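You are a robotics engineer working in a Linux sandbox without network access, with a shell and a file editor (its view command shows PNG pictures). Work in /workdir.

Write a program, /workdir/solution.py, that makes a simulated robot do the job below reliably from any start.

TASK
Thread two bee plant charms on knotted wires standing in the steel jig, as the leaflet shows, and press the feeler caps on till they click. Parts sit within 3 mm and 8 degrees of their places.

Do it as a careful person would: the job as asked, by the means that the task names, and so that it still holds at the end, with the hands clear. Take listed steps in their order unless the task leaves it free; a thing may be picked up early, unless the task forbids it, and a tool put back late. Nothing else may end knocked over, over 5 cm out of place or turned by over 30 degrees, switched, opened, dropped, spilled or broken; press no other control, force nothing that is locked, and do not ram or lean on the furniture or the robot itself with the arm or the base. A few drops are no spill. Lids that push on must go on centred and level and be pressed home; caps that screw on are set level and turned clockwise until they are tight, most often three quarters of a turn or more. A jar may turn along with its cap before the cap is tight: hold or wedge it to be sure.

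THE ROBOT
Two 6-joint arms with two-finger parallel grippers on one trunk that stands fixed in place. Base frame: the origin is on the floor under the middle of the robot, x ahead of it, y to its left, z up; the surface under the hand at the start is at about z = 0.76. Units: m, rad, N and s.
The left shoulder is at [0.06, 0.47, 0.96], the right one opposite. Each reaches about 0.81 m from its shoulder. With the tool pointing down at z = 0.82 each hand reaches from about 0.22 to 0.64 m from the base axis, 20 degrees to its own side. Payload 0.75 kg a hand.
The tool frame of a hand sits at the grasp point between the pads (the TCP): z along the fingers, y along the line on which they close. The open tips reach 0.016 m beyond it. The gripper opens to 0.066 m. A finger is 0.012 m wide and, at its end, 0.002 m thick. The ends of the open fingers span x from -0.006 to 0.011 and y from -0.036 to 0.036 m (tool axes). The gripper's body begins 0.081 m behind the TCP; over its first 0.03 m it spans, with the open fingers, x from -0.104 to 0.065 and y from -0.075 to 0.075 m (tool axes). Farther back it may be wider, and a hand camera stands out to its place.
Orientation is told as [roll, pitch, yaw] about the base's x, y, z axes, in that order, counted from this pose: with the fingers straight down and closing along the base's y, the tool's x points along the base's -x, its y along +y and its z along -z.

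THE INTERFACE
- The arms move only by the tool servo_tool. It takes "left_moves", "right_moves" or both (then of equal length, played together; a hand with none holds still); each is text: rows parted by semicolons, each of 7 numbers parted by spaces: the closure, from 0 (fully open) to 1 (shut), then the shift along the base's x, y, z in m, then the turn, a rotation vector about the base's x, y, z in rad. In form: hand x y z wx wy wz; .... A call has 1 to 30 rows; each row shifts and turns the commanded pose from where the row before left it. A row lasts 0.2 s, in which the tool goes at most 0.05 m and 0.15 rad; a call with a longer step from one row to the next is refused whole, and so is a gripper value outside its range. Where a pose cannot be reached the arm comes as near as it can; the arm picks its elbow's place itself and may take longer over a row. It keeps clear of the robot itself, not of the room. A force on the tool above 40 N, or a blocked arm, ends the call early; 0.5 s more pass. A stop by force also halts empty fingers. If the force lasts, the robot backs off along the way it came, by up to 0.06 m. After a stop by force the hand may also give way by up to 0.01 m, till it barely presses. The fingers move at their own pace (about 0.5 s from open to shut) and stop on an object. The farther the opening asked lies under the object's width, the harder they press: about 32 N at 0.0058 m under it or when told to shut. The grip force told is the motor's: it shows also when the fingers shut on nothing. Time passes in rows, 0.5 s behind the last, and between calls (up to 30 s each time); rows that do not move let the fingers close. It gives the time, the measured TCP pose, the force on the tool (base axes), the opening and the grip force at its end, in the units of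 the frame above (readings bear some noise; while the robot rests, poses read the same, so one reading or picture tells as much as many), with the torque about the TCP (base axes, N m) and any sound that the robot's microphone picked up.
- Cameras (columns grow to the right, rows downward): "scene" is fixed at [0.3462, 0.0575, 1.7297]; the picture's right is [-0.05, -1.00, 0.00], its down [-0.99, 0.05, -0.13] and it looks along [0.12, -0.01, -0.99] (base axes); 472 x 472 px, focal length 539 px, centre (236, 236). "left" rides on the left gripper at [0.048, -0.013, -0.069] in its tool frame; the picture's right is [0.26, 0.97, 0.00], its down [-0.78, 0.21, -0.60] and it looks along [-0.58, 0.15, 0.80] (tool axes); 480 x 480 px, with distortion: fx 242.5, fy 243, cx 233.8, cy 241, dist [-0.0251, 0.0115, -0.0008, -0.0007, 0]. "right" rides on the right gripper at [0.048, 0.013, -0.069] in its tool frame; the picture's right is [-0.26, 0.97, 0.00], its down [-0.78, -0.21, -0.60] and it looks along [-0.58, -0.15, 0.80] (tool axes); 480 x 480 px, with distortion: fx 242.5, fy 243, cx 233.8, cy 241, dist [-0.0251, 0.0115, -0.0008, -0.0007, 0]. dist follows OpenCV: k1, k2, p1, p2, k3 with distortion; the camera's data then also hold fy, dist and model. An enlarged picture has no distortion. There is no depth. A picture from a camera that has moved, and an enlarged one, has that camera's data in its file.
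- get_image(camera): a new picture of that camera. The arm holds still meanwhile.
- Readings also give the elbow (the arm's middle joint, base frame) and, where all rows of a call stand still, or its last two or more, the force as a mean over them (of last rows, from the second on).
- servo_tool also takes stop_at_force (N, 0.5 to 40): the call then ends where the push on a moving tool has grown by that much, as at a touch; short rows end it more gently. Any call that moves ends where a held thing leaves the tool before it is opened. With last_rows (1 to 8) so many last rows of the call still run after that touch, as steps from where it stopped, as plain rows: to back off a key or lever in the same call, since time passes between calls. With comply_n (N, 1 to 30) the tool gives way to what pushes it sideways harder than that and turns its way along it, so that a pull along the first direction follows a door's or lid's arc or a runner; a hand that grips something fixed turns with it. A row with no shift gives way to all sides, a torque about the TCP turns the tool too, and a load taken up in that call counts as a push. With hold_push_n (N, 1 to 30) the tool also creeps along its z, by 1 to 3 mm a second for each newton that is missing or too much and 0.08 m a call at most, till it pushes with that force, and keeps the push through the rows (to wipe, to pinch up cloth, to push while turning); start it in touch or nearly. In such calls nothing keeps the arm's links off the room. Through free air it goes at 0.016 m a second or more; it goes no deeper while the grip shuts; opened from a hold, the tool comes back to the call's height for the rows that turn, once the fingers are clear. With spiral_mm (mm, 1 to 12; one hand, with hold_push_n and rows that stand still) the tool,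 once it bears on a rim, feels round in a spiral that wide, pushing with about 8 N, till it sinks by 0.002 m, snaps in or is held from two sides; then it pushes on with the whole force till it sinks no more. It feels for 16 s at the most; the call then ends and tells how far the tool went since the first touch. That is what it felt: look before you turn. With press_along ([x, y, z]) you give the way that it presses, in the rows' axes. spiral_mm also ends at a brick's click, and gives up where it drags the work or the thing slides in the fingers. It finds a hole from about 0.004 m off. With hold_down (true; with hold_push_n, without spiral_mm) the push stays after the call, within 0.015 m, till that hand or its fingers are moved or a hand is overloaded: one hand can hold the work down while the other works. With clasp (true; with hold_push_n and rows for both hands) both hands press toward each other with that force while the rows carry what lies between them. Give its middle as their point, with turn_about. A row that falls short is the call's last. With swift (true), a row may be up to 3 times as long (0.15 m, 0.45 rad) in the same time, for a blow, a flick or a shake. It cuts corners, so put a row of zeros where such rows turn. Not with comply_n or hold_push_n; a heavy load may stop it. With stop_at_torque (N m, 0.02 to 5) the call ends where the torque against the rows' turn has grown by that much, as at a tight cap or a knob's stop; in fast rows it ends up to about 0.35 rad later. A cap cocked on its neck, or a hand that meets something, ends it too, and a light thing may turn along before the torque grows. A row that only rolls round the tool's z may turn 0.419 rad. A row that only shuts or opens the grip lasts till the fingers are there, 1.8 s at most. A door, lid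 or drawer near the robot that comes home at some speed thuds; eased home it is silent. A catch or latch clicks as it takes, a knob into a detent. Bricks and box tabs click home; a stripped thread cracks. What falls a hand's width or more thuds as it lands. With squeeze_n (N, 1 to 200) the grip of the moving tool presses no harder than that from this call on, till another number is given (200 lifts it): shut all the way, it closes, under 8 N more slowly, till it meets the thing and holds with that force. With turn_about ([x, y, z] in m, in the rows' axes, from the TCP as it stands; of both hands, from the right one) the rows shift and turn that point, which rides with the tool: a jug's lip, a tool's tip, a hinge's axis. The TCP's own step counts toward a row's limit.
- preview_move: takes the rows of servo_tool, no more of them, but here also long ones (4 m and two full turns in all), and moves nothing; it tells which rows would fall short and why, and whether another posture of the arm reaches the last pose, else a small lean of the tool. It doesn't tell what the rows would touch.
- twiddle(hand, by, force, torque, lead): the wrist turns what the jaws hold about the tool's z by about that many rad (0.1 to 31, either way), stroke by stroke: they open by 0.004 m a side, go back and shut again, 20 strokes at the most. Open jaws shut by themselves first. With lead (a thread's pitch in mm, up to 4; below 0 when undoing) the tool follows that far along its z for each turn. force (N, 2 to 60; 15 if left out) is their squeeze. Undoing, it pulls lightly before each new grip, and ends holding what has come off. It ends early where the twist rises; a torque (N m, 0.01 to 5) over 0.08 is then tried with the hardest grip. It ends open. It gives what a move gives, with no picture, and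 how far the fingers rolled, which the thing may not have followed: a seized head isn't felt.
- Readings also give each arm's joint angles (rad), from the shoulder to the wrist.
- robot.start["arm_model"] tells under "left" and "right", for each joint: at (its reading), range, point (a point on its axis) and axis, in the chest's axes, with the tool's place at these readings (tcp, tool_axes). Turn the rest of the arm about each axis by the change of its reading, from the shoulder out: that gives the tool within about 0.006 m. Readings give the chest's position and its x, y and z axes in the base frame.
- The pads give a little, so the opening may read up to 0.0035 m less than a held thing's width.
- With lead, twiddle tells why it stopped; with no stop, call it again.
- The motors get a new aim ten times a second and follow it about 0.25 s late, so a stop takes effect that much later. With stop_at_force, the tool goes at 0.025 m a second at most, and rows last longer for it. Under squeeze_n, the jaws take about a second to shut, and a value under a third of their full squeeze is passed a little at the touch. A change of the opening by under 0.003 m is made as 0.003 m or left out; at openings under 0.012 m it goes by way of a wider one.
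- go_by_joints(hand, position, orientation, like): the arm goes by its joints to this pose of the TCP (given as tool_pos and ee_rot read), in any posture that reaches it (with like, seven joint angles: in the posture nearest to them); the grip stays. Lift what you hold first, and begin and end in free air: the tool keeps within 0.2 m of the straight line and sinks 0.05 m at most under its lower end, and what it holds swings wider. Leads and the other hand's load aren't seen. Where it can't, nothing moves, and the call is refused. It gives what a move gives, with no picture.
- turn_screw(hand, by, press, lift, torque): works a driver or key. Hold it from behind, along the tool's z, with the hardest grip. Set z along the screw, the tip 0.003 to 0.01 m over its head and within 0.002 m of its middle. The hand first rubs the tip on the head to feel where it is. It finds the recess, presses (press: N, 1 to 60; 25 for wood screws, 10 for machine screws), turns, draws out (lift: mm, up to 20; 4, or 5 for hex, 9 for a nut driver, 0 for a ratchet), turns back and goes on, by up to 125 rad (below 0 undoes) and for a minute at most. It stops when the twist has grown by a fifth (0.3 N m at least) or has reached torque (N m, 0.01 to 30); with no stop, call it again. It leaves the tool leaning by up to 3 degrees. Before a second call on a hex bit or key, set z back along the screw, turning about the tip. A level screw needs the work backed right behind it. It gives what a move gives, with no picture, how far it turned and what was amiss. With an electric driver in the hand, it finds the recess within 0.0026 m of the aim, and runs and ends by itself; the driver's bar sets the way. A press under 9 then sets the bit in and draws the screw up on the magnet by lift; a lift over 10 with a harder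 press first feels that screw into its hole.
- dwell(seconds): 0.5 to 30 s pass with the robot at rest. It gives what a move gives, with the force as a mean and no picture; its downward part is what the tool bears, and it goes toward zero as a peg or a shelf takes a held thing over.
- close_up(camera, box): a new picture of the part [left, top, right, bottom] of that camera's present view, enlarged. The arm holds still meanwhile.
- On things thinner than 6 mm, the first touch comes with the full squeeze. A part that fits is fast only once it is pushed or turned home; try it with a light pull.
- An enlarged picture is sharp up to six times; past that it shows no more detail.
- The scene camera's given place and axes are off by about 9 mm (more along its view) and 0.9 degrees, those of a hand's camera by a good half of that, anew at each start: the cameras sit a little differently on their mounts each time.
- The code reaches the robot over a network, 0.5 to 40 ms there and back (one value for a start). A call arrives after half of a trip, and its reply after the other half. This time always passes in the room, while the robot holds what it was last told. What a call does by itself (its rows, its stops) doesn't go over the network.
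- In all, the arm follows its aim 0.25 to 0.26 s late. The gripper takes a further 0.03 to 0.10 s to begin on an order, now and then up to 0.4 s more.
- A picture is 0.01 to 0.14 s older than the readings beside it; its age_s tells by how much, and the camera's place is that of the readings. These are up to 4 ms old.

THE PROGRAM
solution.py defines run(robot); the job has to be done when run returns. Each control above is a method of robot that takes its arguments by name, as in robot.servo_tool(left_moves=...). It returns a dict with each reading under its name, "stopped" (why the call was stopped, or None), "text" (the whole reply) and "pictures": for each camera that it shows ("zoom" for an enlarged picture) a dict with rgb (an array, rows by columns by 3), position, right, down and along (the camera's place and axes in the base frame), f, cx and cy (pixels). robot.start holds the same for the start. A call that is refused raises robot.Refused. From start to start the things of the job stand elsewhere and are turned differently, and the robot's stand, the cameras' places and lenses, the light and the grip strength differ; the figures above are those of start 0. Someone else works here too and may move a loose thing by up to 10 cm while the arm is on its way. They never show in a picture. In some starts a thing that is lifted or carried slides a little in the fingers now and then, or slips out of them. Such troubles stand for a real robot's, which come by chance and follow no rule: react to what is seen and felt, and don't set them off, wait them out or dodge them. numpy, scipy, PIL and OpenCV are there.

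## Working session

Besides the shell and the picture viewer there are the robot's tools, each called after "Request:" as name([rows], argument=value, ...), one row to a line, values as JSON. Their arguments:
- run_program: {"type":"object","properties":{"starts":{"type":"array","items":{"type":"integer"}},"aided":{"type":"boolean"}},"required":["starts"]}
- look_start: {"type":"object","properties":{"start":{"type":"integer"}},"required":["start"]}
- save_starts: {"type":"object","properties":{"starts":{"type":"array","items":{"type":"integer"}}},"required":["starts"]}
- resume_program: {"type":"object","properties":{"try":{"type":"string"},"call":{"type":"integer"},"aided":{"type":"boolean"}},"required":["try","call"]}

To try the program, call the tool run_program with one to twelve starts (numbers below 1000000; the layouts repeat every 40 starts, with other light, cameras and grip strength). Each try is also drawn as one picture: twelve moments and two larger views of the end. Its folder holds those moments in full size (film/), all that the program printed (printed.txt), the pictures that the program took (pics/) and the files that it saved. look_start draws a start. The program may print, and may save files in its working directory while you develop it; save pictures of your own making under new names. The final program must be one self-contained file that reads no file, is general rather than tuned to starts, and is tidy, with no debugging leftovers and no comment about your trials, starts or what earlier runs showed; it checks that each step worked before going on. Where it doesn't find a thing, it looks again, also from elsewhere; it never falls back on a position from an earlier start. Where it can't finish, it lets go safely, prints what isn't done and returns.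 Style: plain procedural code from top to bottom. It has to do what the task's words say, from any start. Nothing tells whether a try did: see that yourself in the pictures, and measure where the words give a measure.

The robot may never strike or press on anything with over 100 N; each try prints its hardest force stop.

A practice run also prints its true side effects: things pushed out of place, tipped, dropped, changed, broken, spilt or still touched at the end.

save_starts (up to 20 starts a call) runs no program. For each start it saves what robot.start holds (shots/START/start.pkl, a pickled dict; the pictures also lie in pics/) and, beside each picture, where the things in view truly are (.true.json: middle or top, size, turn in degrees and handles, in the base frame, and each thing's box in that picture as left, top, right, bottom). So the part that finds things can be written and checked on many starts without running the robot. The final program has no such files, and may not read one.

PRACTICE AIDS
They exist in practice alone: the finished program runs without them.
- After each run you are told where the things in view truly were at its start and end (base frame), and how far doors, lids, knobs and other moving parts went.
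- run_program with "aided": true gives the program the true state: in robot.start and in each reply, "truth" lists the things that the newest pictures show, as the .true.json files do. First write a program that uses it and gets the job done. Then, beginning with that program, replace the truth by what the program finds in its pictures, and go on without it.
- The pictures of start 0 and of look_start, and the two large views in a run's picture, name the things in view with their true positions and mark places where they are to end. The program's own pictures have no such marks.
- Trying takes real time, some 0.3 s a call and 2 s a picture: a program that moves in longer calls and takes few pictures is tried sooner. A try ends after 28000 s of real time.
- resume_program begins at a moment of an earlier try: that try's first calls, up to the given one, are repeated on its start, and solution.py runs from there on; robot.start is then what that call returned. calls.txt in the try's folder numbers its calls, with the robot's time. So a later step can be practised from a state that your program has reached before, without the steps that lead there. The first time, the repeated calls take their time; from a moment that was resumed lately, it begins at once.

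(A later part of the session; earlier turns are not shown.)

```bash
cd /workdir; cat src/35_survey* src/40_grips*
```

```text
# ---------------------------------------------------------------- finding and inspecting parts

TABLE = np.array([[-160.0, -380.0], [195.0, 380.0]])  # the part of the table that is searched
SURVEY_POSES = ((-130, 90, 250, -10, 0, 0), (-110, 220, 200, -60, -10, -30), (10, 90, 230, -35, 35, -130), (20, 120, 230, -50, 35, 130))


def parts(kind, threaded=False):
    return [thing for thing in STATE["things"] if thing["kind"] == kind and ("hole" in thing) == threaded]


def missing():
    return [kind for kind in ORDER if len(parts(kind)) + len(parts(kind, True)) < 2]


def stack(hole):
    """The wire at a hole of the jig and the parts on it, from the bottom up."""
    return [thing for kind in ORDER for thing in parts(kind, True) if thing["hole"] == hole]


def open_holes(kind):
    return [hole for hole in (0, 1) if len(stack(hole)) == ORDER.index(kind)]


def seat(kind, hole, turn=0.0):
    return STATE["jig"] @ shift([0, HOLES[hole], SEATS[kind]]) @ spin(2, turn)


def lean_through(hole, point):
    """Leans the wire at a hole, with the parts on it, so that it runs through a world point."""
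    foot = carry(seat("wire", hole), (12 - WIRE) * UP)
    axis = nudged(shift(foot), np.r_[np.cross(UP, unit(point - foot)), 0, 0, 0])
    for thing in stack(hole):
        thing["pose"] = axis @ shift((SEATS[thing["kind"]] - foot[2]) * UP) @ spin(2, yaw_of(thing["pose"]))


def middle_of(thing):
    return carry(thing["pose"], dict(wire=np.mean(KNOT), wings=3, cap=5, jig=JIG_TOP).get(thing["kind"], 0) * UP)


def span_of(thing):
    return dict(wire=75, wings=72, cap=40, jig=130).get(thing["kind"], 34) + 2 * thing["doubt"]


def nearer_hand(place):
    return "left" if carry(inverse(ARM["left"]["base"]), place)[1] > 0 else "right"


def free_hand(place):
    """The hand that is to look at a place; the other one goes out of its way."""
    hand = nearer_hand(place)
    hand = OTHER[hand] if ARM[hand]["held"] else hand
    park(OTHER[hand])
    return hand


def look_from_elsewhere(hand, thing, eyes, elevations, facing, span):
    """One more close picture of a thing, from another side than some earlier eyes; none if there is no such place."""
    at = middle_of(thing)
    covered = unit(np.reshape(eyes, (-1, 3)) - at)
    marks = at + ring_places(4, 4) + np.outer([0, 3, -3, 3, -3, 3, -3], UP)
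    placed = place_camera(hand, marks, span_of(thing) * 0.6, (110, 110 + max(span, 110)), elevations,
                          lambda sides: 4 * np.exp(5 * (np.abs(sides @ covered.T) - 1)).sum(1) - sides @ facing, [thing])
    return [look(hand, at, span)] if placed else []


def eyes_of(views):
    return [view["pose"][:3, 3] for view in views]


def tidy_pose(kind, pose):
    """Of the poses that look the same, the one with the part's y level and its z up, or else toward the nearer shoulder."""
    hand = nearer_hand(pose[:3, 3])
    inward = unit(carry(ARM[hand]["base"], SHOULDER * [1, SIDE[hand], 1]) - pose[:3, 3]) * [1, 1, 0]
    if kind in ("body", "collar") and pose[:3, 2] @ (UP + 0.5 * inward) < 0:
        pose = pose @ spin(0, np.pi)
    return pose @ spin(2, np.arctan2(pose[2, 1], pose[2, 0])) if kind in ROUND and abs(pose[2, 2]) < 0.9 else pose


def inspect(thing, kinds=()):
    """Finds the kind and the exact pose of a thing that is within its doubt of where it is thought to be."""
    hand, views = free_hand(thing["pose"][:3, 3]), []
    upright = "hole" in thing or thing["kind"] == "wire"
    elevations, front = ((5, 50), np.array([-1.0, 0, 0])) if upright else ((20, 75), np.zeros(3))
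    for _ in range(2):
        for _ in range(2):
            views += look_from_elsewhere(hand, thing, eyes_of(views), elevations, front, span_of(thing))
        if len(views) < 2:
            return False
        reach = (thing["doubt"] + 2, thing["doubt"] + 2, 3 if upright else 5)
        if thing["kind"] == "wire":
            fit = dict(fit_wire(thing, views[-2:], 6), kind="wire")
        else:
            fit = best_fit(dict(identify(kind, thing["pose"][:3, 3], views[-2:], reach, [thing], upright), kind=kind)
                           for kind in kinds or [thing["kind"]])
        mark(views[-2:], fit["kind"], fit); log("inspect", fit["kind"], show(fit["pose"]), round(fit["score"], 2), fit["scores"], round(fit["evidence"]), fit["pieces"].round())  #DEV
        seen = believed(fit, 35 if upright else 45 if fit["kind"] in ("tail", "collar") else 60)
        if (seen and fit["scores"].min() > 0.5) or (fit["evidence"] < 20 and not upright):
            break
        if not upright:
            thing["pose"] = fit["pose"]
    if not seen:
        return False
    thing.update(kind=fit["kind"], pose=fit["pose"], doubt=0)
    views = views[-2:]
    for extra in range(4 if thing["kind"] == "head" else 0):
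        if fit["pieces"][-2:].sum() > 35:
            break
        facing = -2 * thing["pose"][:3, 0] * (extra % 2 == 0)
        views += look_from_elsewhere(hand, thing, eyes_of(views), (15, 75), facing, span_of(thing))
        fit = identify("head", thing["pose"][:3, 3], views, (2, 2, 2), [thing], upright)
        mark(views, "head", fit); log("  eyes", show(fit["pose"]), round(fit["score"], 2), fit["pieces"].round())  #DEV
        thing["pose"] = fit["pose"]
    thing["pose"] = tidy_pose(thing["kind"], thing["pose"])
    return True


def find_jig():
    """Looks where the jig has got to, and how the wires lean in it."""
    jig, views = dict(kind="jig", pose=STATE["jig"], doubt=10), []
    for wire in parts("wire", True):
        wire["doubt"] = 12
    hand = free_hand(jig["pose"][:3, 3])
    for reach in (8, 20, 45):
        while len(views) < 2 and (more := look_from_elsewhere(hand, jig, eyes_of(views), (35, 75), -UP, 150 + reach)):
            views += more
        fit = fit_jig(views, reach) if views else None
        if fit and shown_by_all(fit, 60) and believed(fit, 100):
            STATE["jig"] = shift(-fit["pose"][2, 3] * UP) @ fit["pose"]
            break
        views = views[1:]
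    for wire in parts("wire", True):
        lean_through(wire["hole"], seat("wire", wire["hole"])[:3, 3])
        wire["doubt"] = 3
    for wire in parts("wire", True):
        inspect(wire)
        lean_through(wire["hole"], wire["pose"][:3, 3])


def seen_in_place(kind, hole):
    """Looks whether a part of a kind sits at its place at a hole of the jig, and notes it if so."""
    thing = dict(kind=kind, pose=seat(kind, hole), hole=hole, doubt=3)
    if not inspect(thing) or thing["pose"][2, 3] < SEATS[kind] - 2.5:
        return False
    STATE["things"].append(thing)
    if kind == "wire":
        lean_through(hole, thing["pose"][:3, 3])
    return True


def odd_pixels(view):
    """How far each pixel differs in brightness and warmth from the bare surface around it, and which surface it shows."""
    eye, size = view["pose"][:3, 3], len(view["rgb"])
    ways = rays(view, np.stack(np.meshgrid(*[np.arange(0.5, size, 2)] * 2), -1))
    solids = screens(view) + [planes_of([*peg, 0] + turned([(0, 5.5), (17, 5.5), (22, 1.5)], 6)) for peg in PEGS]
    tones = np.log(cv2.GaussianBlur(view["rgb"], (0, 0), 0.5) + 10) @ np.float32([[0.33, 0.5], [0.33, 0.5], [0.33, -1]])
    odd, surfaces = np.zeros_like(tones), np.zeros((size, size))
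    for number, height in enumerate((0, MAT_TOP, JIG_TOP), 1):
        points = eye + ways * (height - eye[2]) / np.minimum(ways[..., 2:], -0.05)
        bare = [(points[..., :2] > TABLE[0]) & (points[..., :2] < TABLE[1]), np.abs(points[..., :2]) < MAT,
                np.abs(carry(inverse(STATE["jig"]), points)[..., :2]) < JIG - 2][number - 1].all(-1)
        if bare.any():
            shaded = gaps(points[bare], np.zeros(1), bench()[number:]) < 5
            bare[bare] = ~shaded & ~hidden(eye, points[bare] + 0.2 * UP, solids).any(1)
        bare = cv2.erode(cv2.resize(np.float32(bare), (size, size), interpolation=cv2.INTER_NEAREST), np.ones((3, 3)))
        weight = bare
        for blur, slack in ((30, 0.3), (16, 0.15), (9, 0.1)):
            usual = cv2.GaussianBlur(tones * weight[..., None], (0, 0), blur) / (cv2.GaussianBlur(weight, (0, 0), blur)[..., None] + 1e-9)
            weight = bare / (1 + (length(tones - usual) / slack) ** 2) ** 2
        odd, surfaces = odd + (tones - usual) * bare[..., None], np.where(bare, number, surfaces)
    return odd, surfaces


def survey_map(views):
    """A grid of places just over the bench, and at each how much the views show there: anything, warm colour, black."""
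    grid = np.stack(np.meshgrid(*[np.arange(low, high, 2.0) for low, high in TABLE.T], [6.0], indexing="ij"), -1)[:, :, 0]
    on_jig = (np.abs(carry(inverse(STATE["jig"]), grid)[..., :2]) < JIG).all(-1)
    grid[..., 2] += np.where(on_jig, JIG_TOP, (np.abs(grid[..., :2]) < BOARD).all(-1) * MAT_TOP)
    votes = np.zeros((*on_jig.shape, 4))
    for view in views:
        odd, surfaces = odd_pixels(view)
        unlike_shade = np.where(surfaces == 2, odd.max(-1), length(odd))
        signs = np.dstack([np.clip(unlike_shade / 0.15 - 1, 0, 1), odd[..., 1] > 0.6, (odd[..., 0] < -0.7) & (odd[..., 1] < 0.6), surfaces > 0])
        pixels, depth = project(view, grid), carry(inverse(view["pose"]), grid)[..., 2]
        weight = in_picture(view, pixels) * (depth > 50) * np.minimum(250 / length(grid - view["pose"][:3, 3]), 1) ** 2
        for high in (False, True):
            shown = cv2.GaussianBlur(np.float32(signs * ((surfaces == 3) == high)[..., None]), (0, 0), 1.2)
            votes += sample(shown, pixels) * (weight * (on_jig == high))[..., None]
    votes = cv2.GaussianBlur(votes, (0, 0), 1.5)
    return grid, votes[..., :3] / (votes[..., 3:] + 0.03 * len(views))


def survey_views():
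    """Whole pictures of the bench from both hands, each time from somewhat different places."""
    views = []
    for hand in HANDS:
        park(OTHER[hand])
        shape_fingers(hand, 66)
        for row in SURVEY_POSES:
            x, y, z, heading, lean, roll = row + RNG.normal(0, [12, 12, 5, 8, 3, 8])
            if travel(hand, joints_for(hand, pointing((x, y * SIDE[hand], z), heading * SIDE[hand], lean, roll * SIDE[hand]))):
                views.append(look(hand))
    return views


def survey(views):
    """Looks closely at the likeliest places in some whole pictures until no part is missing."""
    grid, votes = survey_map(views)
    strength = votes.sum(-1) * np.where((grid[..., 0] < 135) & (np.abs(grid[..., 1]) < 290), 1, 0.3)
    peaks = np.argwhere((strength == cv2.dilate(strength, np.ones((9, 9)))) & (strength > 0.22))
    keep_map(grid, votes)  #DEV
    for row, column in sorted(peaks, key=lambda peak: -strength[tuple(peak)])[:22]:
        place, (_, warm, black) = grid[row, column], votes[row, column]
        if not missing() or any(length(load_balls(thing["kind"], thing["pose"])[:, :3] - place).min() < 9 for thing in STATE["things"]):
            continue
        log("candidate", place, votes[row, column])  #DEV
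        groups = [("body", "cap", "collar", "tail")] if warm > 0.15 else [("head", "tail"), ("wings",)][::1 if black > 0.25 else -1]
        for kinds in groups:
            kinds = [kind for kind in kinds if kind in missing() or kind in ("body", "cap", "head")]
            thing = dict(kind=(kinds or ["wings"])[-1], pose=shift(place), doubt=6)
            for _ in range(3 if "wings" in kinds else 0):
                weight = (length(grid - thing["pose"][:3, 3]) < 28) * np.clip(votes[..., 0] - 0.1 - votes[..., 1], 1e-6, 0.3)
                thing.update(pose=shift(np.tensordot(weight, grid) / weight.sum()), doubt=16)
            if set(kinds) & set(missing()) and inspect(thing, kinds):
                STATE["things"] = [other for other in STATE["things"] if length(other["pose"][:3, 3] - thing["pose"][:3, 3]) > 5] + [thing]
                break


def find_parts(kind):
    """Makes sure that the loose parts of a kind are known exactly, and searches the bench for any that are gone."""
    for _ in range(4):
        for thing in parts(kind):
            if (thing["doubt"] or len(parts(kind)) + len(parts(kind, True)) > 2) and not inspect(thing):
                forget(thing)
        for hole in open_holes(kind):
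            if kind in missing():
                seen_in_place(kind, hole)
        if kind not in missing():
            break
        survey(survey_views())
    return parts(kind)


# ---------------------------------------------------------------- choosing grips

DROPS = dict(wire=0, tail=12, body=12, collar=12, wings=2.5, head=4, cap=0)  # how far above its seat each part is let go
# How each part rests on a flat surface: its tilt and its turn about its own axis in degrees, and the height of its origin.
RESTS = dict(wire=((90, 0, 3.2),), tail=((0, 0, 5), (90, 0, 6)), body=((0, 0, 11), (90, 0, 7)), collar=((0, 0, 3.9),),
             head=((0, 0, 6), *((90, turn, 6.8) for turn in range(0, 360, 12))), cap=((0, 0, 5.3), (105, 0, 6.3), (-105, 0, 6.3)),
             wings=((0, 0, 5.8), (116, 0, 5.9), (-116, 0, 5.9), *((tilt, turn, 4.7) for tilt in (90, -90) for turn in (8, -8))))
# Places of a part between the pads, from their middle, each with its cost.
PADS = (((0, 0, -0.8), 0), ((0, 0, 0.5), 0.3), ((2, 0, 0.3), 0.5), ((-2, 0, 0.3), 0.5), ((0, 0, 1.5), 1.2))
TURNS = np.radians(np.arange(0, 360, 12))
RELAY = 3.0  # the cost of laying a part down and taking it anew


def pinches(kind):
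    """The ways to pinch a part: the fingers' line as a frame's y, the two points of touch, a cost, whether the hole stays free."""
    if kind == "wings":
        ways = [(spin(2, np.pi / 2 + slant), [[-4.5, 0, 0], [4.5, 0, 0]] @ spin(2, -slant)[:3, :3], 2 * abs(slant), True) for slant in (0, 0.3, -0.3)]
        ways += [(spin(0, slant), [[0, 27.55, 4.55], [0, -27.55, 4.55]], 1 + 8 * abs(slant), True) for slant in (0, 0.07, -0.07)]
        for y, top, bottom, cost in ((0, 4.05, -4.05, 0.3), (18.3, 11.8, -5.8, 0.8), (-18.3, 11.8, -5.8, 0.8)):
            ways += [(spin(1, slant) @ spin(0, np.pi / 2), [[0, y, top], [0, y, bottom]], cost + 3 * abs(slant), y != 0 and abs(slant) < 0.3)
                     for slant in (0, 0.2, -0.2, 0.4, -0.4)]
        return ways + [(line @ spin(2, np.pi), ends[::-1], *rest) for line, ends, *rest in ways]
    profile = np.array(PROFILES.get(kind, [(z, 2.7) for z in KNOT]))
    rim, ways = np.array([(0, side * radius, z) for z, radius in profile for side in (1, -1)]), []
    for slant in dict(wire=[0], body=[0, 18, -18, 90, -90], cap=[0, 30, -30, 55, -55], head=[0, 30, -30, 60, -60, 90, -90]).get(kind, [0, 90, -90]):
        line = spin(0, np.radians(slant))
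        ends = [rim[reach > reach.max() - 0.15].mean(0) for reach in (rim @ line[:3, 1], -rim @ line[:3, 1])]
        ways += [(turn @ line, carry(turn, ends), 0.6 * (slant != 0), slant == 0) for turn in spin(2, TURNS[:1 if abs(slant) == 90 else None])]
    return ways


def frills(kind, pose):
    """A part's feelers or wings as obstacles."""
    balls = load_balls(kind, pose)
    thin = (balls[:, 3] < 2) & (kind in ("wings", "cap"))
    return boxes(balls[thin, :3], 0, balls[thin, 3] - 1)


def make_grips(kind):
    """All the ways to hold a part: its pose in the tool frame, its width, a cost, and whether the hole stays free."""
    rows, pitches = [], spin(1, np.radians(np.arange(0, 360, 7.5)))
    for line, ends, cost, free in pinches(kind):
        grips = pitches @ inverse(frame(line[:3, :3], np.mean(ends, 0)))
        touch = np.abs(carry(grips, ends[0]))
        grips = shift(PAD - touch[:, 2:] * UP) @ grips
        fingers = np.array(finger_balls(2 * touch[0, 1] + 2))
        room = gaps(carry(inverse(grips), fingers[:, :3]), fingers[:, 3], frills(kind, np.eye(4))).min(1)
        rows += [(grip, round(2 * touch[0, 1]), cost, free) for grip in grips[(room > 0) & (touch[:, 0] < 3.2)]]
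    return {name: np.array(column) for name, column in zip(("grip", "width", "cost", "free"), zip(*rows))}


GRIPS = {kind: make_grips(kind) for kind in ORDER}


def present_grip(thing):
    return dict(grip=thing["grip"][None], width=np.array([thing["width"]]), cost=np.zeros(1), free=np.array([thing["free"]]))


def surroundings(things):
    return np.vstack([bench()] + [thing_boxes(thing) for thing in things])


def strain(joints):
    """A cost for postures near the ends of the joints' ranges; infinite where there is no posture."""
    room = np.minimum(joints - JOINT_LOW, JOINT_HIGH - joints)
    return np.nan_to_num((4 * np.maximum(0.25 - room, 0) + 15 * np.maximum(0.1 - room, 0)).sum(-1), nan=np.inf)


def reach_cost(hand, tools, openings, things, lifts=(0, 12, 35), need=(0.4, 3.0)):
    """The cost of coming straight down to each tool pose. Less room than need[0] is barred, more than need[1] is free."""
    joints = np.array([joints_for(hand, shift(lift * UP) @ tools) for lift in lifts])
    cost = np.where(np.ptp(joints, axis=0).max(-1) < 0.6, strain(joints).max(0), np.inf)
    room = np.where(np.isfinite(cost), need[1], -1)
    for opening in np.unique(openings):
        for postures in joints:
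            tried = (room >= need[0]) & (openings == opening)
            if tried.any():
                room[tried] = np.minimum(room[tried], clearance(hand, postures[tried], opening, things, far=need[1]))
    return cost + np.where(room < need[0], np.inf, 2 * (1 - room / need[1]) ** 2)


def lifts_of(thing):
    """Heights on the way up from a grip on a thing, up to where the hand is clear of it."""
    return (0, 20, 45) if thing["kind"] == "wire" else (0, 5, 12, 22, 35) + (55,) * ("hole" in thing)


def pick_cost(hand, thing, others):
    """For each grip, the cost of taking a part from among others, the exact grip, and how wide the fingers open for it."""
    kind, grips = thing["kind"], GRIPS[thing["kind"]]
    bead = load_balls(kind, thing["pose"])[SHAPES[kind]["balls"][:, 3] > 2]
    things = np.vstack([surroundings(others), frills(kind, thing["pose"]), boxes(bead[:, :3], 0, bead[:, 3] - 0.8)])
    costs, exact, openings = np.full(len(grips["cost"]), np.inf), grips["grip"].copy(), grips["width"].copy()
    tools = thing["pose"] @ inverse(grips["grip"])
    likely = np.flatnonzero((tools[:, 2, 2] < 0.1) & (np.abs(tools[:, 2, 1]) < 0.5) & ~np.isnan(joints_for(hand, tools)[:, 0]))
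    for spare, extra in ((9, 0), (6, 0.3), (3.5, 1.0), (2, 2.0)):
        for pad, more in PADS:
            tried = likely[costs[likely] > extra + more]
            moved = shift(pad) @ grips["grip"][tried]
            cost = extra + more + reach_cost(hand, thing["pose"] @ inverse(moved), grips["width"][tried] + spare, things,
                                             lifts_of(thing))
            better = cost < costs[tried]
            tried = tried[better]
            costs[tried], exact[tried], openings[tried] = cost[better], moved[better], grips["width"][tried] + spare
    costs += grips["cost"] + 3 * np.maximum(np.abs(tools[:, 2, 1]) - 0.1, 0)
    for failed in thing.get("failed", []):
        costs += 2 * np.exp(-((tools[:, :3, :3] - failed[:3, :3]) ** 2).sum((1, 2)) / 0.3)
    return costs, exact, openings


def thread_cost(hand, thing, hole, grips):
    """For each grip, the cost of threading a part at a hole of the jig, and the part's turn about the wire for it."""
    kind = thing["kind"]
    things = surroundings([other for other in all_but(thing) if (other["kind"], other.get("hole")) != ("wire", hole)])
    turns = TURNS if kind in ROUND else np.array([0] if kind == "head" else [0, np.pi])
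    attitudes = np.round(grips["grip"][:, :3, 2] if kind in ROUND else grips["grip"][:, :3, :3].reshape(-1, 9), 3)
    _, firsts, which = np.unique(np.c_[attitudes + 0.0, grips["width"]], axis=0, return_index=True, return_inverse=True)
    tools = seat(kind, hole, turns)[:, None] @ inverse(grips["grip"][firsts])
    low, high = DROPS[kind] - 1, 45 if kind == "wire" else SEATS["wire"] + 20 - PROFILES[kind][0][0] - SEATS[kind]
    openings = np.tile(grips["width"][firsts] + 4, len(turns))
    costs = reach_cost(hand, tools.reshape(-1, 4, 4), openings, things, np.linspace(low, high, 4), (0.5, 6)).reshape(len(turns), -1)
    sight = unit(carry(tools, PAD) - carry(tools, ARM[hand]["mount"][:3, 3]))
    costs += (np.maximum(-np.degrees(np.arcsin(sight[..., 2])) - 25, 0) / 40) ** 2 + 4 * np.maximum(tools[..., 2, 2] + 0.3, 0)
    best = tools[costs.argmin(0), np.arange(len(firsts))][which.ravel()] @ grips["grip"]
    return np.where(grips["free"], costs.min(0)[which.ravel()], np.inf), yaw_of(inverse(STATE["jig"]) @ best)


def free_spots(thing):
    """Places with room to lay a part down: beside each arm, and between the arms."""
    middle = ARM["left"]["base"][1, 3]
    grid = np.stack(np.meshgrid(np.arange(-128, 60, 6.0), np.arange(-310, 311, 6.0), [0.0]), -1).reshape(-1, 3)
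    grid[:, 2] = (np.abs(grid[:, :2]) < BOARD).all(1) * MAT_TOP
    edge = np.abs((np.abs(grid[:, :2]) - BOARD).max(1))
    room = gaps(grid + 5 * UP, np.full(1, 20.0), np.delete(surroundings(all_but(thing)), [0, 1], 0)) + 20
    need = dict(wings=31, cap=22).get(thing["kind"], 18)
    penalty = np.where(np.minimum(room, edge) < need, np.inf, 4 * (50 - room) + 4 * np.maximum(35 - edge, 0))
    anchors = [(-70, 255), (-70, -255), (-122, middle + 130), (-122, middle - 130), (-122, middle), (-47, middle)]
    return grid[np.unique([(penalty + length(grid[:, :2] - anchor)).argmin() for anchor in anchors])]


def resting_poses(kind):
    """The poses in which a part can be laid down at the origin."""
    middle = shift(-np.mean(KNOT) * UP * (kind == "wire"))
    return np.array([shift(height * UP) @ spin(2, yaw) @ spin(1, np.radians(tilt)) @ spin(2, np.radians(turn)) @ middle
                     for tilt, turn, height in RESTS[kind] for yaw in TURNS[:1 if kind in ROUND and tilt == 0 else None]])


def lay_costs(hand, thing, spots, poses, grips, tilt=0.1):
    """Pairs of a resting pose and a grip with the pads about upright, and the cost of each pair at each spot."""
    backs = inverse(grips["grip"])
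    pairs = np.nonzero((np.abs(poses[:, 2, :3] @ backs[:, :3, 1].T) < tilt) & (poses[:, 2, :3] @ backs[:, :3, 2].T < -0.4))
    tools, widths = poses[pairs[0]] @ backs[pairs[1]], grips["width"][pairs[1]]
    _, firsts, which = np.unique(np.c_[tools[:, :3].reshape(-1, 12).round(2) + 0.0, widths], axis=0, return_index=True, return_inverse=True)
    things = surroundings(all_but(thing))
    costs = [reach_cost(hand, shift(spot + UP) @ tools[firsts], widths[firsts] + 8, things)[which.ravel()] for spot in spots]
    lying = 1.0 * (poses[pairs[0], 2, 2] < 0.5) * (thing["kind"] != "wings")
    return *pairs, np.reshape(costs, (len(spots), -1)) + lying


def plan_relays(thing, hole):
    """The least cost of getting a part threaded from each resting pose at each free spot, and from each grip of each hand."""
    kind, grips = thing["kind"], GRIPS[thing["kind"]]
    from_grip = {hand: thread_cost(hand, thing, hole, grips)[0] for hand in HANDS}
    spots, poses = free_spots(thing), resting_poses(kind)
    tables, from_rest = {hand: lay_costs(hand, thing, spots, poses, grips) for hand in HANDS}, np.full((len(spots), len(poses)), np.inf)
    for _ in range(3):
        for hand, (pose, grip, costs) in tables.items():
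            for spot in range(len(spots)):
                np.minimum.at(from_rest[spot], pose, costs[spot] + grips["cost"][grip] + from_grip[hand][grip])
        for hand, (pose, grip, costs) in tables.items():
            np.minimum.at(from_grip[hand], grip, (costs + from_rest[:, pose]).min(0) + RELAY)
    return dict(from_grip=from_grip, spots=spots, poses=poses, from_rest=from_rest)


def best_pick(picks, onward):
    """The cheapest of all hands' grips, given the cost of going on from each: cost, hand, grip's number."""
    return min(((picks[hand][0] + onward[hand]).min(), hand, (picks[hand][0] + onward[hand]).argmin()) for hand in HANDS)
```

```bash
cd /workdir; cat src/50_handle*
```

```text
# ---------------------------------------------------------------- taking parts, laying them down and pushing them

def move_off(hand, way, careful):
    """Shifts the tool along a way, the first part of it in small steps."""
    start = tool_pose(hand)
    if pushed(hand, 4):
        relax(hand)
    glide(hand, PAD, carry(start, PAD) + careful * unit(way), 4, 2, way)
    straight(hand, shift(way) @ start)


def withdraw(hand):
    """Takes the fingers away from what lies between them, along the freest line."""
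    tool, steps = tool_pose(hand), np.array([2.0, 4, 7, 10, 14, 19, 25, 32, 42])
    ways = unit(np.vstack([UP, RNG.normal(0, 0.5, (200, 3)) + unit(UP - tool[:3, 2])]))
    joints = joints_for(hand, shift(ways[:, None] * steps[:, None]) @ tool)
    room, usable = np.full(joints.shape[:2], -3.0), ~np.isnan(joints[..., 0])
    if usable.any():
        room[usable] = clearance(hand, joints[usable], ARM[hand]["opening"], obstacles(hand, anywhere=0))
    best = (np.exp(-room / 2).sum(1) - 0.2 * ways[:, 2]).argmin()
    log("  withdraw", ways[best], room[best])  #DEV
    move_off(hand, steps[-1] * ways[best], 14)


def let_go(hand, rest):
    """Opens the fingers and withdraws them from a part that then comes to a resting pose."""
    arm, thing = ARM[hand], ARM[hand]["held"]
    if pushed(hand, 3):
        relax(hand)
    arm["held"] = None
    set_fingers(hand, arm["opening"] + (12 if 14 < arm["opening"] < 30 else 9))
    if thing:
        thing.update(pose=rest, doubt=0)
    withdraw(hand)


def own_view(hand, thing):
    """A picture of a thing at the fingers, from the camera that rides with them."""
    return look(hand, middle_of(thing), span_of(thing), 0.02)


def still_there(hand, thing, reach):
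    """Corrects the pose of a thing by the camera of the hand that reaches for it. False if it has moved."""
    fit = refit(thing, [own_view(hand, thing)], reach, 0.03)
    if believed(fit, 8):
        sight = unit(middle_of(thing) - camera_pose(hand)[:3, 3])
        thing["pose"] = shift(sight * ((middle_of(thing) - middle_of(dict(thing, pose=fit["pose"]))) @ sight)) @ fit["pose"]
    return borne_out(fit, 0.48)


def reach_for(hand, thing, grip):
    """Brings the open fingers around a thing. False if it has moved or they don't get there."""
    def tool(height):
        return shift(height * away) @ thing["pose"] @ inverse(grip)

    away = unit((thing["pose"] @ inverse(grip))[:3, 2] * [-1, -1, -0.5]) if thing["kind"] == "wire" else UP
    if not travel(hand, joints_for(hand, tool(lifts_of(thing)[-1]))) or not still_there(hand, thing, 2.5):
        return False
    straight(hand, tool(lifts_of(thing)[-1] - 15))
    for allowed in (1.4, 1.8, 2.4):
        glide(hand, PAD, carry(tool(9), PAD), 4, 2, -away)
        if not still_there(hand, thing, 1.5):
            return False
        glide(hand, PAD, carry(tool(0), PAD), 3, 0.8, -away)
        miss = carry(inverse(tool_pose(hand)) @ tool(0), PAD) - PAD
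        log("  at grip", miss, STATE["reply"][hand + "_force"])  #DEV
        if length(miss) < allowed:
            return True
        if pushed(hand, 4):
            relax(hand)
        glide(hand, PAD, carry(tool(15), PAD), 4, 2, away)
    return False


def grasp(hand, thing, picks, number):
    """Shuts the fingers on a thing with one of the grips that were weighed for it. False if they don't hold it."""
    kind, arm = thing["kind"], ARM[hand]
    grip, opening = picks[hand][1][number], picks[hand][2][number]
    log("grasp", kind, hand, show(thing["pose"]), "width", GRIPS[kind]["width"][number], "open", opening, "cost", picks[hand][0][number].round(1), "tool z", (thing["pose"] @ inverse(grip))[:3, 2], "x", (thing["pose"] @ inverse(grip))[:3, 0])  #DEV
    park(OTHER[hand])
    shape_fingers(hand, opening)
    if reach_for(hand, thing, grip):
        set_fingers(hand, 0, dict(wings=12, cap=200).get(kind, 15))
        log("  shut", arm["opening"], STATE["reply"][hand + "_finger_force"])  #DEV
        if -4 < arm["opening"] - GRIPS[kind]["width"][number] < 2.5:
            held = inverse(tool_pose(hand)) @ thing["pose"]
            held[1, 3] = grip[1, 3]
            thing.update(grip=held, width=arm["opening"], free=GRIPS[kind]["free"][number])
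            arm["held"] = thing
            return True
        set_fingers(hand, opening)
    if length(carry(tool_pose(hand), PAD) - middle_of(thing)) < 60:
        withdraw(hand)
    thing.update(doubt=6, failed=thing.get("failed", []) + [thing["pose"] @ inverse(grip)])
    return False


def take(hand, thing, picks, number):
    """Picks a loose part up. False if it isn't in the hand afterwards."""
    place = thing["pose"]
    if not grasp(hand, thing, picks, number):
        return False
    move_off(hand, lifts_of(thing)[-1] * UP, 28 if thing["kind"] == "wire" else 12)
    if not ARM[hand]["held"]:
        STATE["things"].append(dict(thing, pose=place, doubt=6, failed=thing.get("failed", []) + [tool_pose(hand)]))
    return ARM[hand]["held"] is thing


def regard_as(hand, pose):
    """Takes the held part to be at a world pose."""
    ARM[hand]["held"].update(pose=pose, grip=inverse(tool_pose(hand)) @ pose)


def hold_out(hand, thing):
    """Holds a part out between the arms: a wire upright, a bead with its mouth toward the other hand."""
    wanted = -UP if thing["kind"] == "wire" else unit([-0.3, -SIDE[hand], 0.3])
    tools = frame(Rotation.from_quat(RNG.normal(size=(3000, 4))).as_matrix(), [-70, ARM[hand]["base"][1, 3], 200]) @ shift(-PAD)
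    joints = joints_for(hand, tools)
    cost = 0.3 * effort(hand, joints) + 4 * (tools @ thing["grip"])[:, :3, 2] @ wanted + SIDE[hand] * tools[:, 1, 2]
    return any(travel(hand, joints[choice]) for choice in np.argsort(cost)[:16:4])


def watching_span(thing):
    """How wide a picture has to be to show a held part and the fingers."""
    return max(span_of(thing) + 14, thing["width"] + 45, 56)


def study(hand, thing):
    """Finds exactly how a part sits in the fingers, with the cameras of both hands. False if that stays in doubt."""
    kind, views = thing["kind"], []
    if not (park(OTHER[hand]) and hold_out(hand, thing) and ARM[hand]["held"]):
        return False
    elevations, facing = ((-20, 35), np.zeros(3)) if kind == "wire" else ((-30, 75), -2 * thing["pose"][:3, 2])
    for _ in range(2):
        eyes = [camera_pose(hand)[:3, 3], carry(tool_pose(hand), -100 * UP)] + eyes_of(views)
        views += [aligned(view, hand) for view in look_from_elsewhere(OTHER[hand], thing, eyes, elevations, facing, watching_span(thing))]
    views.append(own_view(hand, thing))
    if not ARM[hand]["held"]:
        return False
    pivot, fits = tool_pose(hand) @ shift(PAD), []
    for pitch in np.radians([0, 25, -25, 50, -50, 75, -75, 100, -100]):
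        pose = pivot @ spin(1, pitch) @ inverse(pivot) @ thing["pose"]
        for flip in (0, np.pi)[:1 + (kind == "head")]:
            fits.append(refit(thing, views, 3, 0.25, pose @ spin(0, flip)))
        fit = best_fit(fits)
        if believed(fit, 40) and borne_out(fit, 0.5):
            break
    log("  studied", show(fit["pose"]), twist_between(thing["grip"], inverse(tool_pose(hand)) @ fit["pose"]) * [57, 57, 57, 1, 1, 1], fit["scores"], round(fit["evidence"]), fit["pieces"].round())  #DEV
    if believed(fit, 40):
        regard_as(hand, fit["pose"])
    return believed(fit, 40) and len(views) > 1


def lay_down(hand, hole):
    """Lays the held part on a free spot, turned so that it is easily taken again and threaded at a hole."""
    thing = ARM[hand]["held"]
    plan, turns = plan_relays(thing, hole), spin(2, TURNS[:None if thing["kind"] in ROUND else 1])
    as_held = pointing(np.zeros(3), np.arange(-90, 91, 15), 25) @ thing["grip"]
    as_held[:, :3, 3] = (1 - min(load_balls(thing["kind"], frame(as_held[0, :3, :3])) @ [0, 0, 1, -1])) * UP
    poses = np.vstack([(plan["poses"][:, None] @ turns).reshape(-1, 4, 4), as_held, shift(3 * UP) @ as_held])
    onward = np.repeat(np.minimum(plan["from_rest"], 20), len(turns), 1)
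    onward = np.pad(onward, ((0, 0), (0, 2 * len(as_held))), constant_values=25)
    rests, _, costs = lay_costs(hand, thing, plan["spots"], poses, present_grip(thing), np.where(onward[0] < 25, 0.35, 1)[:, None])
    costs = costs + onward[:, rests] + 3 * np.abs((poses[rests] @ inverse(thing["grip"]))[:, 2, 1])
    park(OTHER[hand])
    for choice in np.argsort(costs, None)[:24:3]:
        spot, number = np.unravel_index(choice, costs.shape)
        rest = shift(plan["spots"][spot]) @ poses[rests[number]]
        log("lay down", show(rest), costs[spot, number].round(1))  #DEV
        if np.isfinite(costs[spot, number]) and travel(hand, joints_for(hand, shift(35 * UP) @ rest @ inverse(thing["grip"]))):
            straight(hand, shift(14 * UP) @ rest @ inverse(thing["grip"]))
            glide(hand, thing["grip"][:3, 3], rest[:3, 3] - 0.8 * UP, 3, 0.7, -UP)
            log("  laid", show(thing["pose"]), STATE["reply"][hand + "_force"])  #DEV
            let_go(hand, rest)
            thing.update(doubt=6, failed=[])
            break
    return not ARM[hand]["held"]


def pushed_poses(thing, tools, ways, stroke):
    """Where strokes of the shut fingers along level ways would leave a part."""
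    balls, fingers = SHAPES[thing["kind"]]["balls"], np.array(finger_balls(0))[:42]
    poses, rows = np.tile(thing["pose"], (len(tools), 1, 1)), np.arange(len(tools))
    gyration = np.mean(length(balls[:, :3]) ** 2) + 20
    for step in np.arange(1, stroke + 1):
        centres = carry(poses, balls[:, :3])
        apart = centres[:, :, None] - carry(shift(step * ways) @ tools, fingers[:, :3])[:, None]
        depth = (balls[:, 3:] + fingers[:, 3] - length(apart)).reshape(len(tools), -1)
        touched, finger = np.divmod(depth.argmax(1), len(fingers))
        normal = unit(unit(apart[rows, touched, finger] * [1, 1, 0]) + 0.3 * ways)
        lever = np.cross(centres[rows, touched] - poses[:, :3, 3], normal)[:, 2]
        slide = np.maximum(depth.max(1), 0) / (1 + lever ** 2 / gyration)
        poses = frame(spin(2, slide * lever / gyration)[:, :3, :3] @ poses[:, :3, :3], poses[:, :3, 3] + slide[:, None] * normal)
    return poses


def plan_pushes(hand, thing, others, stroke, count=12000):
    """Random strokes of the shut fingers that would bring a part into the open: cost, tool at the start, way, and its new pose."""
    balls, draw = load_balls(thing["kind"], thing["pose"]), lambda low, high: RNG.uniform(low, high, count)
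    floor = MAT_TOP * (np.abs(thing["pose"][:2, 3]) < BOARD).all()
    ways, aims = spin(2, draw(-np.pi, np.pi))[:, :3, 0], balls[RNG.integers(len(balls), size=count)]
    starts = aims[:, :3] - ways * (aims[:, 3] + draw(2, 9))[:, None] + RNG.normal(0, 3, (count, 3))
    starts[:, 2] = floor + draw(1.5, 5)
    tools = pointing(starts, draw(-130, 70) * SIDE[hand], draw(0, 50), draw(-180, 180)) @ shift([-PAD[0], 0, -TIP])
    costs, things = np.zeros(count), surroundings(others)
    for run, lifts, around in ((0, lifts_of(thing), np.vstack([things, thing_boxes(thing)])), (stroke / 2, (0,), things), (stroke, (0, 12, 35), things)):
        usable = np.isfinite(costs)
        costs[usable] += reach_cost(hand, shift(run * ways[usable]) @ tools[usable], np.zeros(usable.sum()), around, lifts) / 2
    best = np.argsort(costs)[:min(400, np.isfinite(costs).sum())]
    if len(best) == 0:
        return []
    poses = pushed_poses(thing, tools[best], ways[best], stroke)
    walls = np.delete(things, [0, 1][:1 + (floor > 0)], 0)
    before = gaps(balls[:, :3], balls[:, 3], walls, 18)
    room = gaps(carry(poses, SHAPES[thing["kind"]]["balls"][:, :3]), balls[:, 3], walls, 18)
    moved = length(carry(inverse(thing["pose"]) @ poses, SHAPES[thing["kind"]]["balls"][:, :3]) - SHAPES[thing["kind"]]["balls"][:, :3]).mean(1)
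    usable = (room.min(1) > min(before.min(), 0) - 1.5) & (moved > 3)
    costs = costs[best] - 0.4 * (room.mean(1) - before.mean()) - 0.05 * moved
    return [(costs[k], hand, tools[best[k]], ways[best[k]] * stroke, poses[k]) for k in np.argsort(costs) if usable[k]]


def least_pick_cost(thing, others):
    return min(pick_cost(hand, thing, others)[0].min() for hand in HANDS)


def choose_push(thing):
    """The stroke after which a part is most easily taken; None if there is none."""
    others, unlike = all_but(thing), []
    for push in sorted((push for hand in HANDS for stroke in (12, 24) for push in plan_pushes(hand, thing, others, stroke)), key=lambda push: push[0]):
        if len(unlike) < 6 and all(np.abs((push[4] - other[4])[:3] * [20, 20, 20, 1]).max() > 6 for other in unlike):
            unlike.append(push)
    return min(unlike, key=lambda push: push[0] + min(least_pick_cost(dict(thing, pose=push[4]), others), 6), default=None)


def push_free(thing):
    """Pushes a part that no grip reaches a little way into the open. False if that can't be done either."""
    push = choose_push(thing)
    if push is None:
        return False
    _, hand, tool, way, pose = push
    log("push", thing["kind"], hand, show(thing["pose"]), "->", show(pose), "from", carry(tool, PAD), "way", way, "tool z", tool[:3, 2], "y", tool[:3, 1], round(push[0], 1))  #DEV
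    park(OTHER[hand])
    shape_fingers(hand, 0, 15)
    grip, tip = inverse(tool) @ thing["pose"], np.array([PAD[0], 0, TIP])
    if reach_for(hand, thing, grip):
        glide(hand, tip, carry(thing["pose"] @ inverse(grip), tip) + way, 3, 1.5, way)
        log("  pushed to", carry(tool_pose(hand), tip), STATE["reply"][hand + "_force"])  #DEV
        thing["pose"] = pose
    withdraw(hand)
    thing["doubt"] = 10
    return True
```

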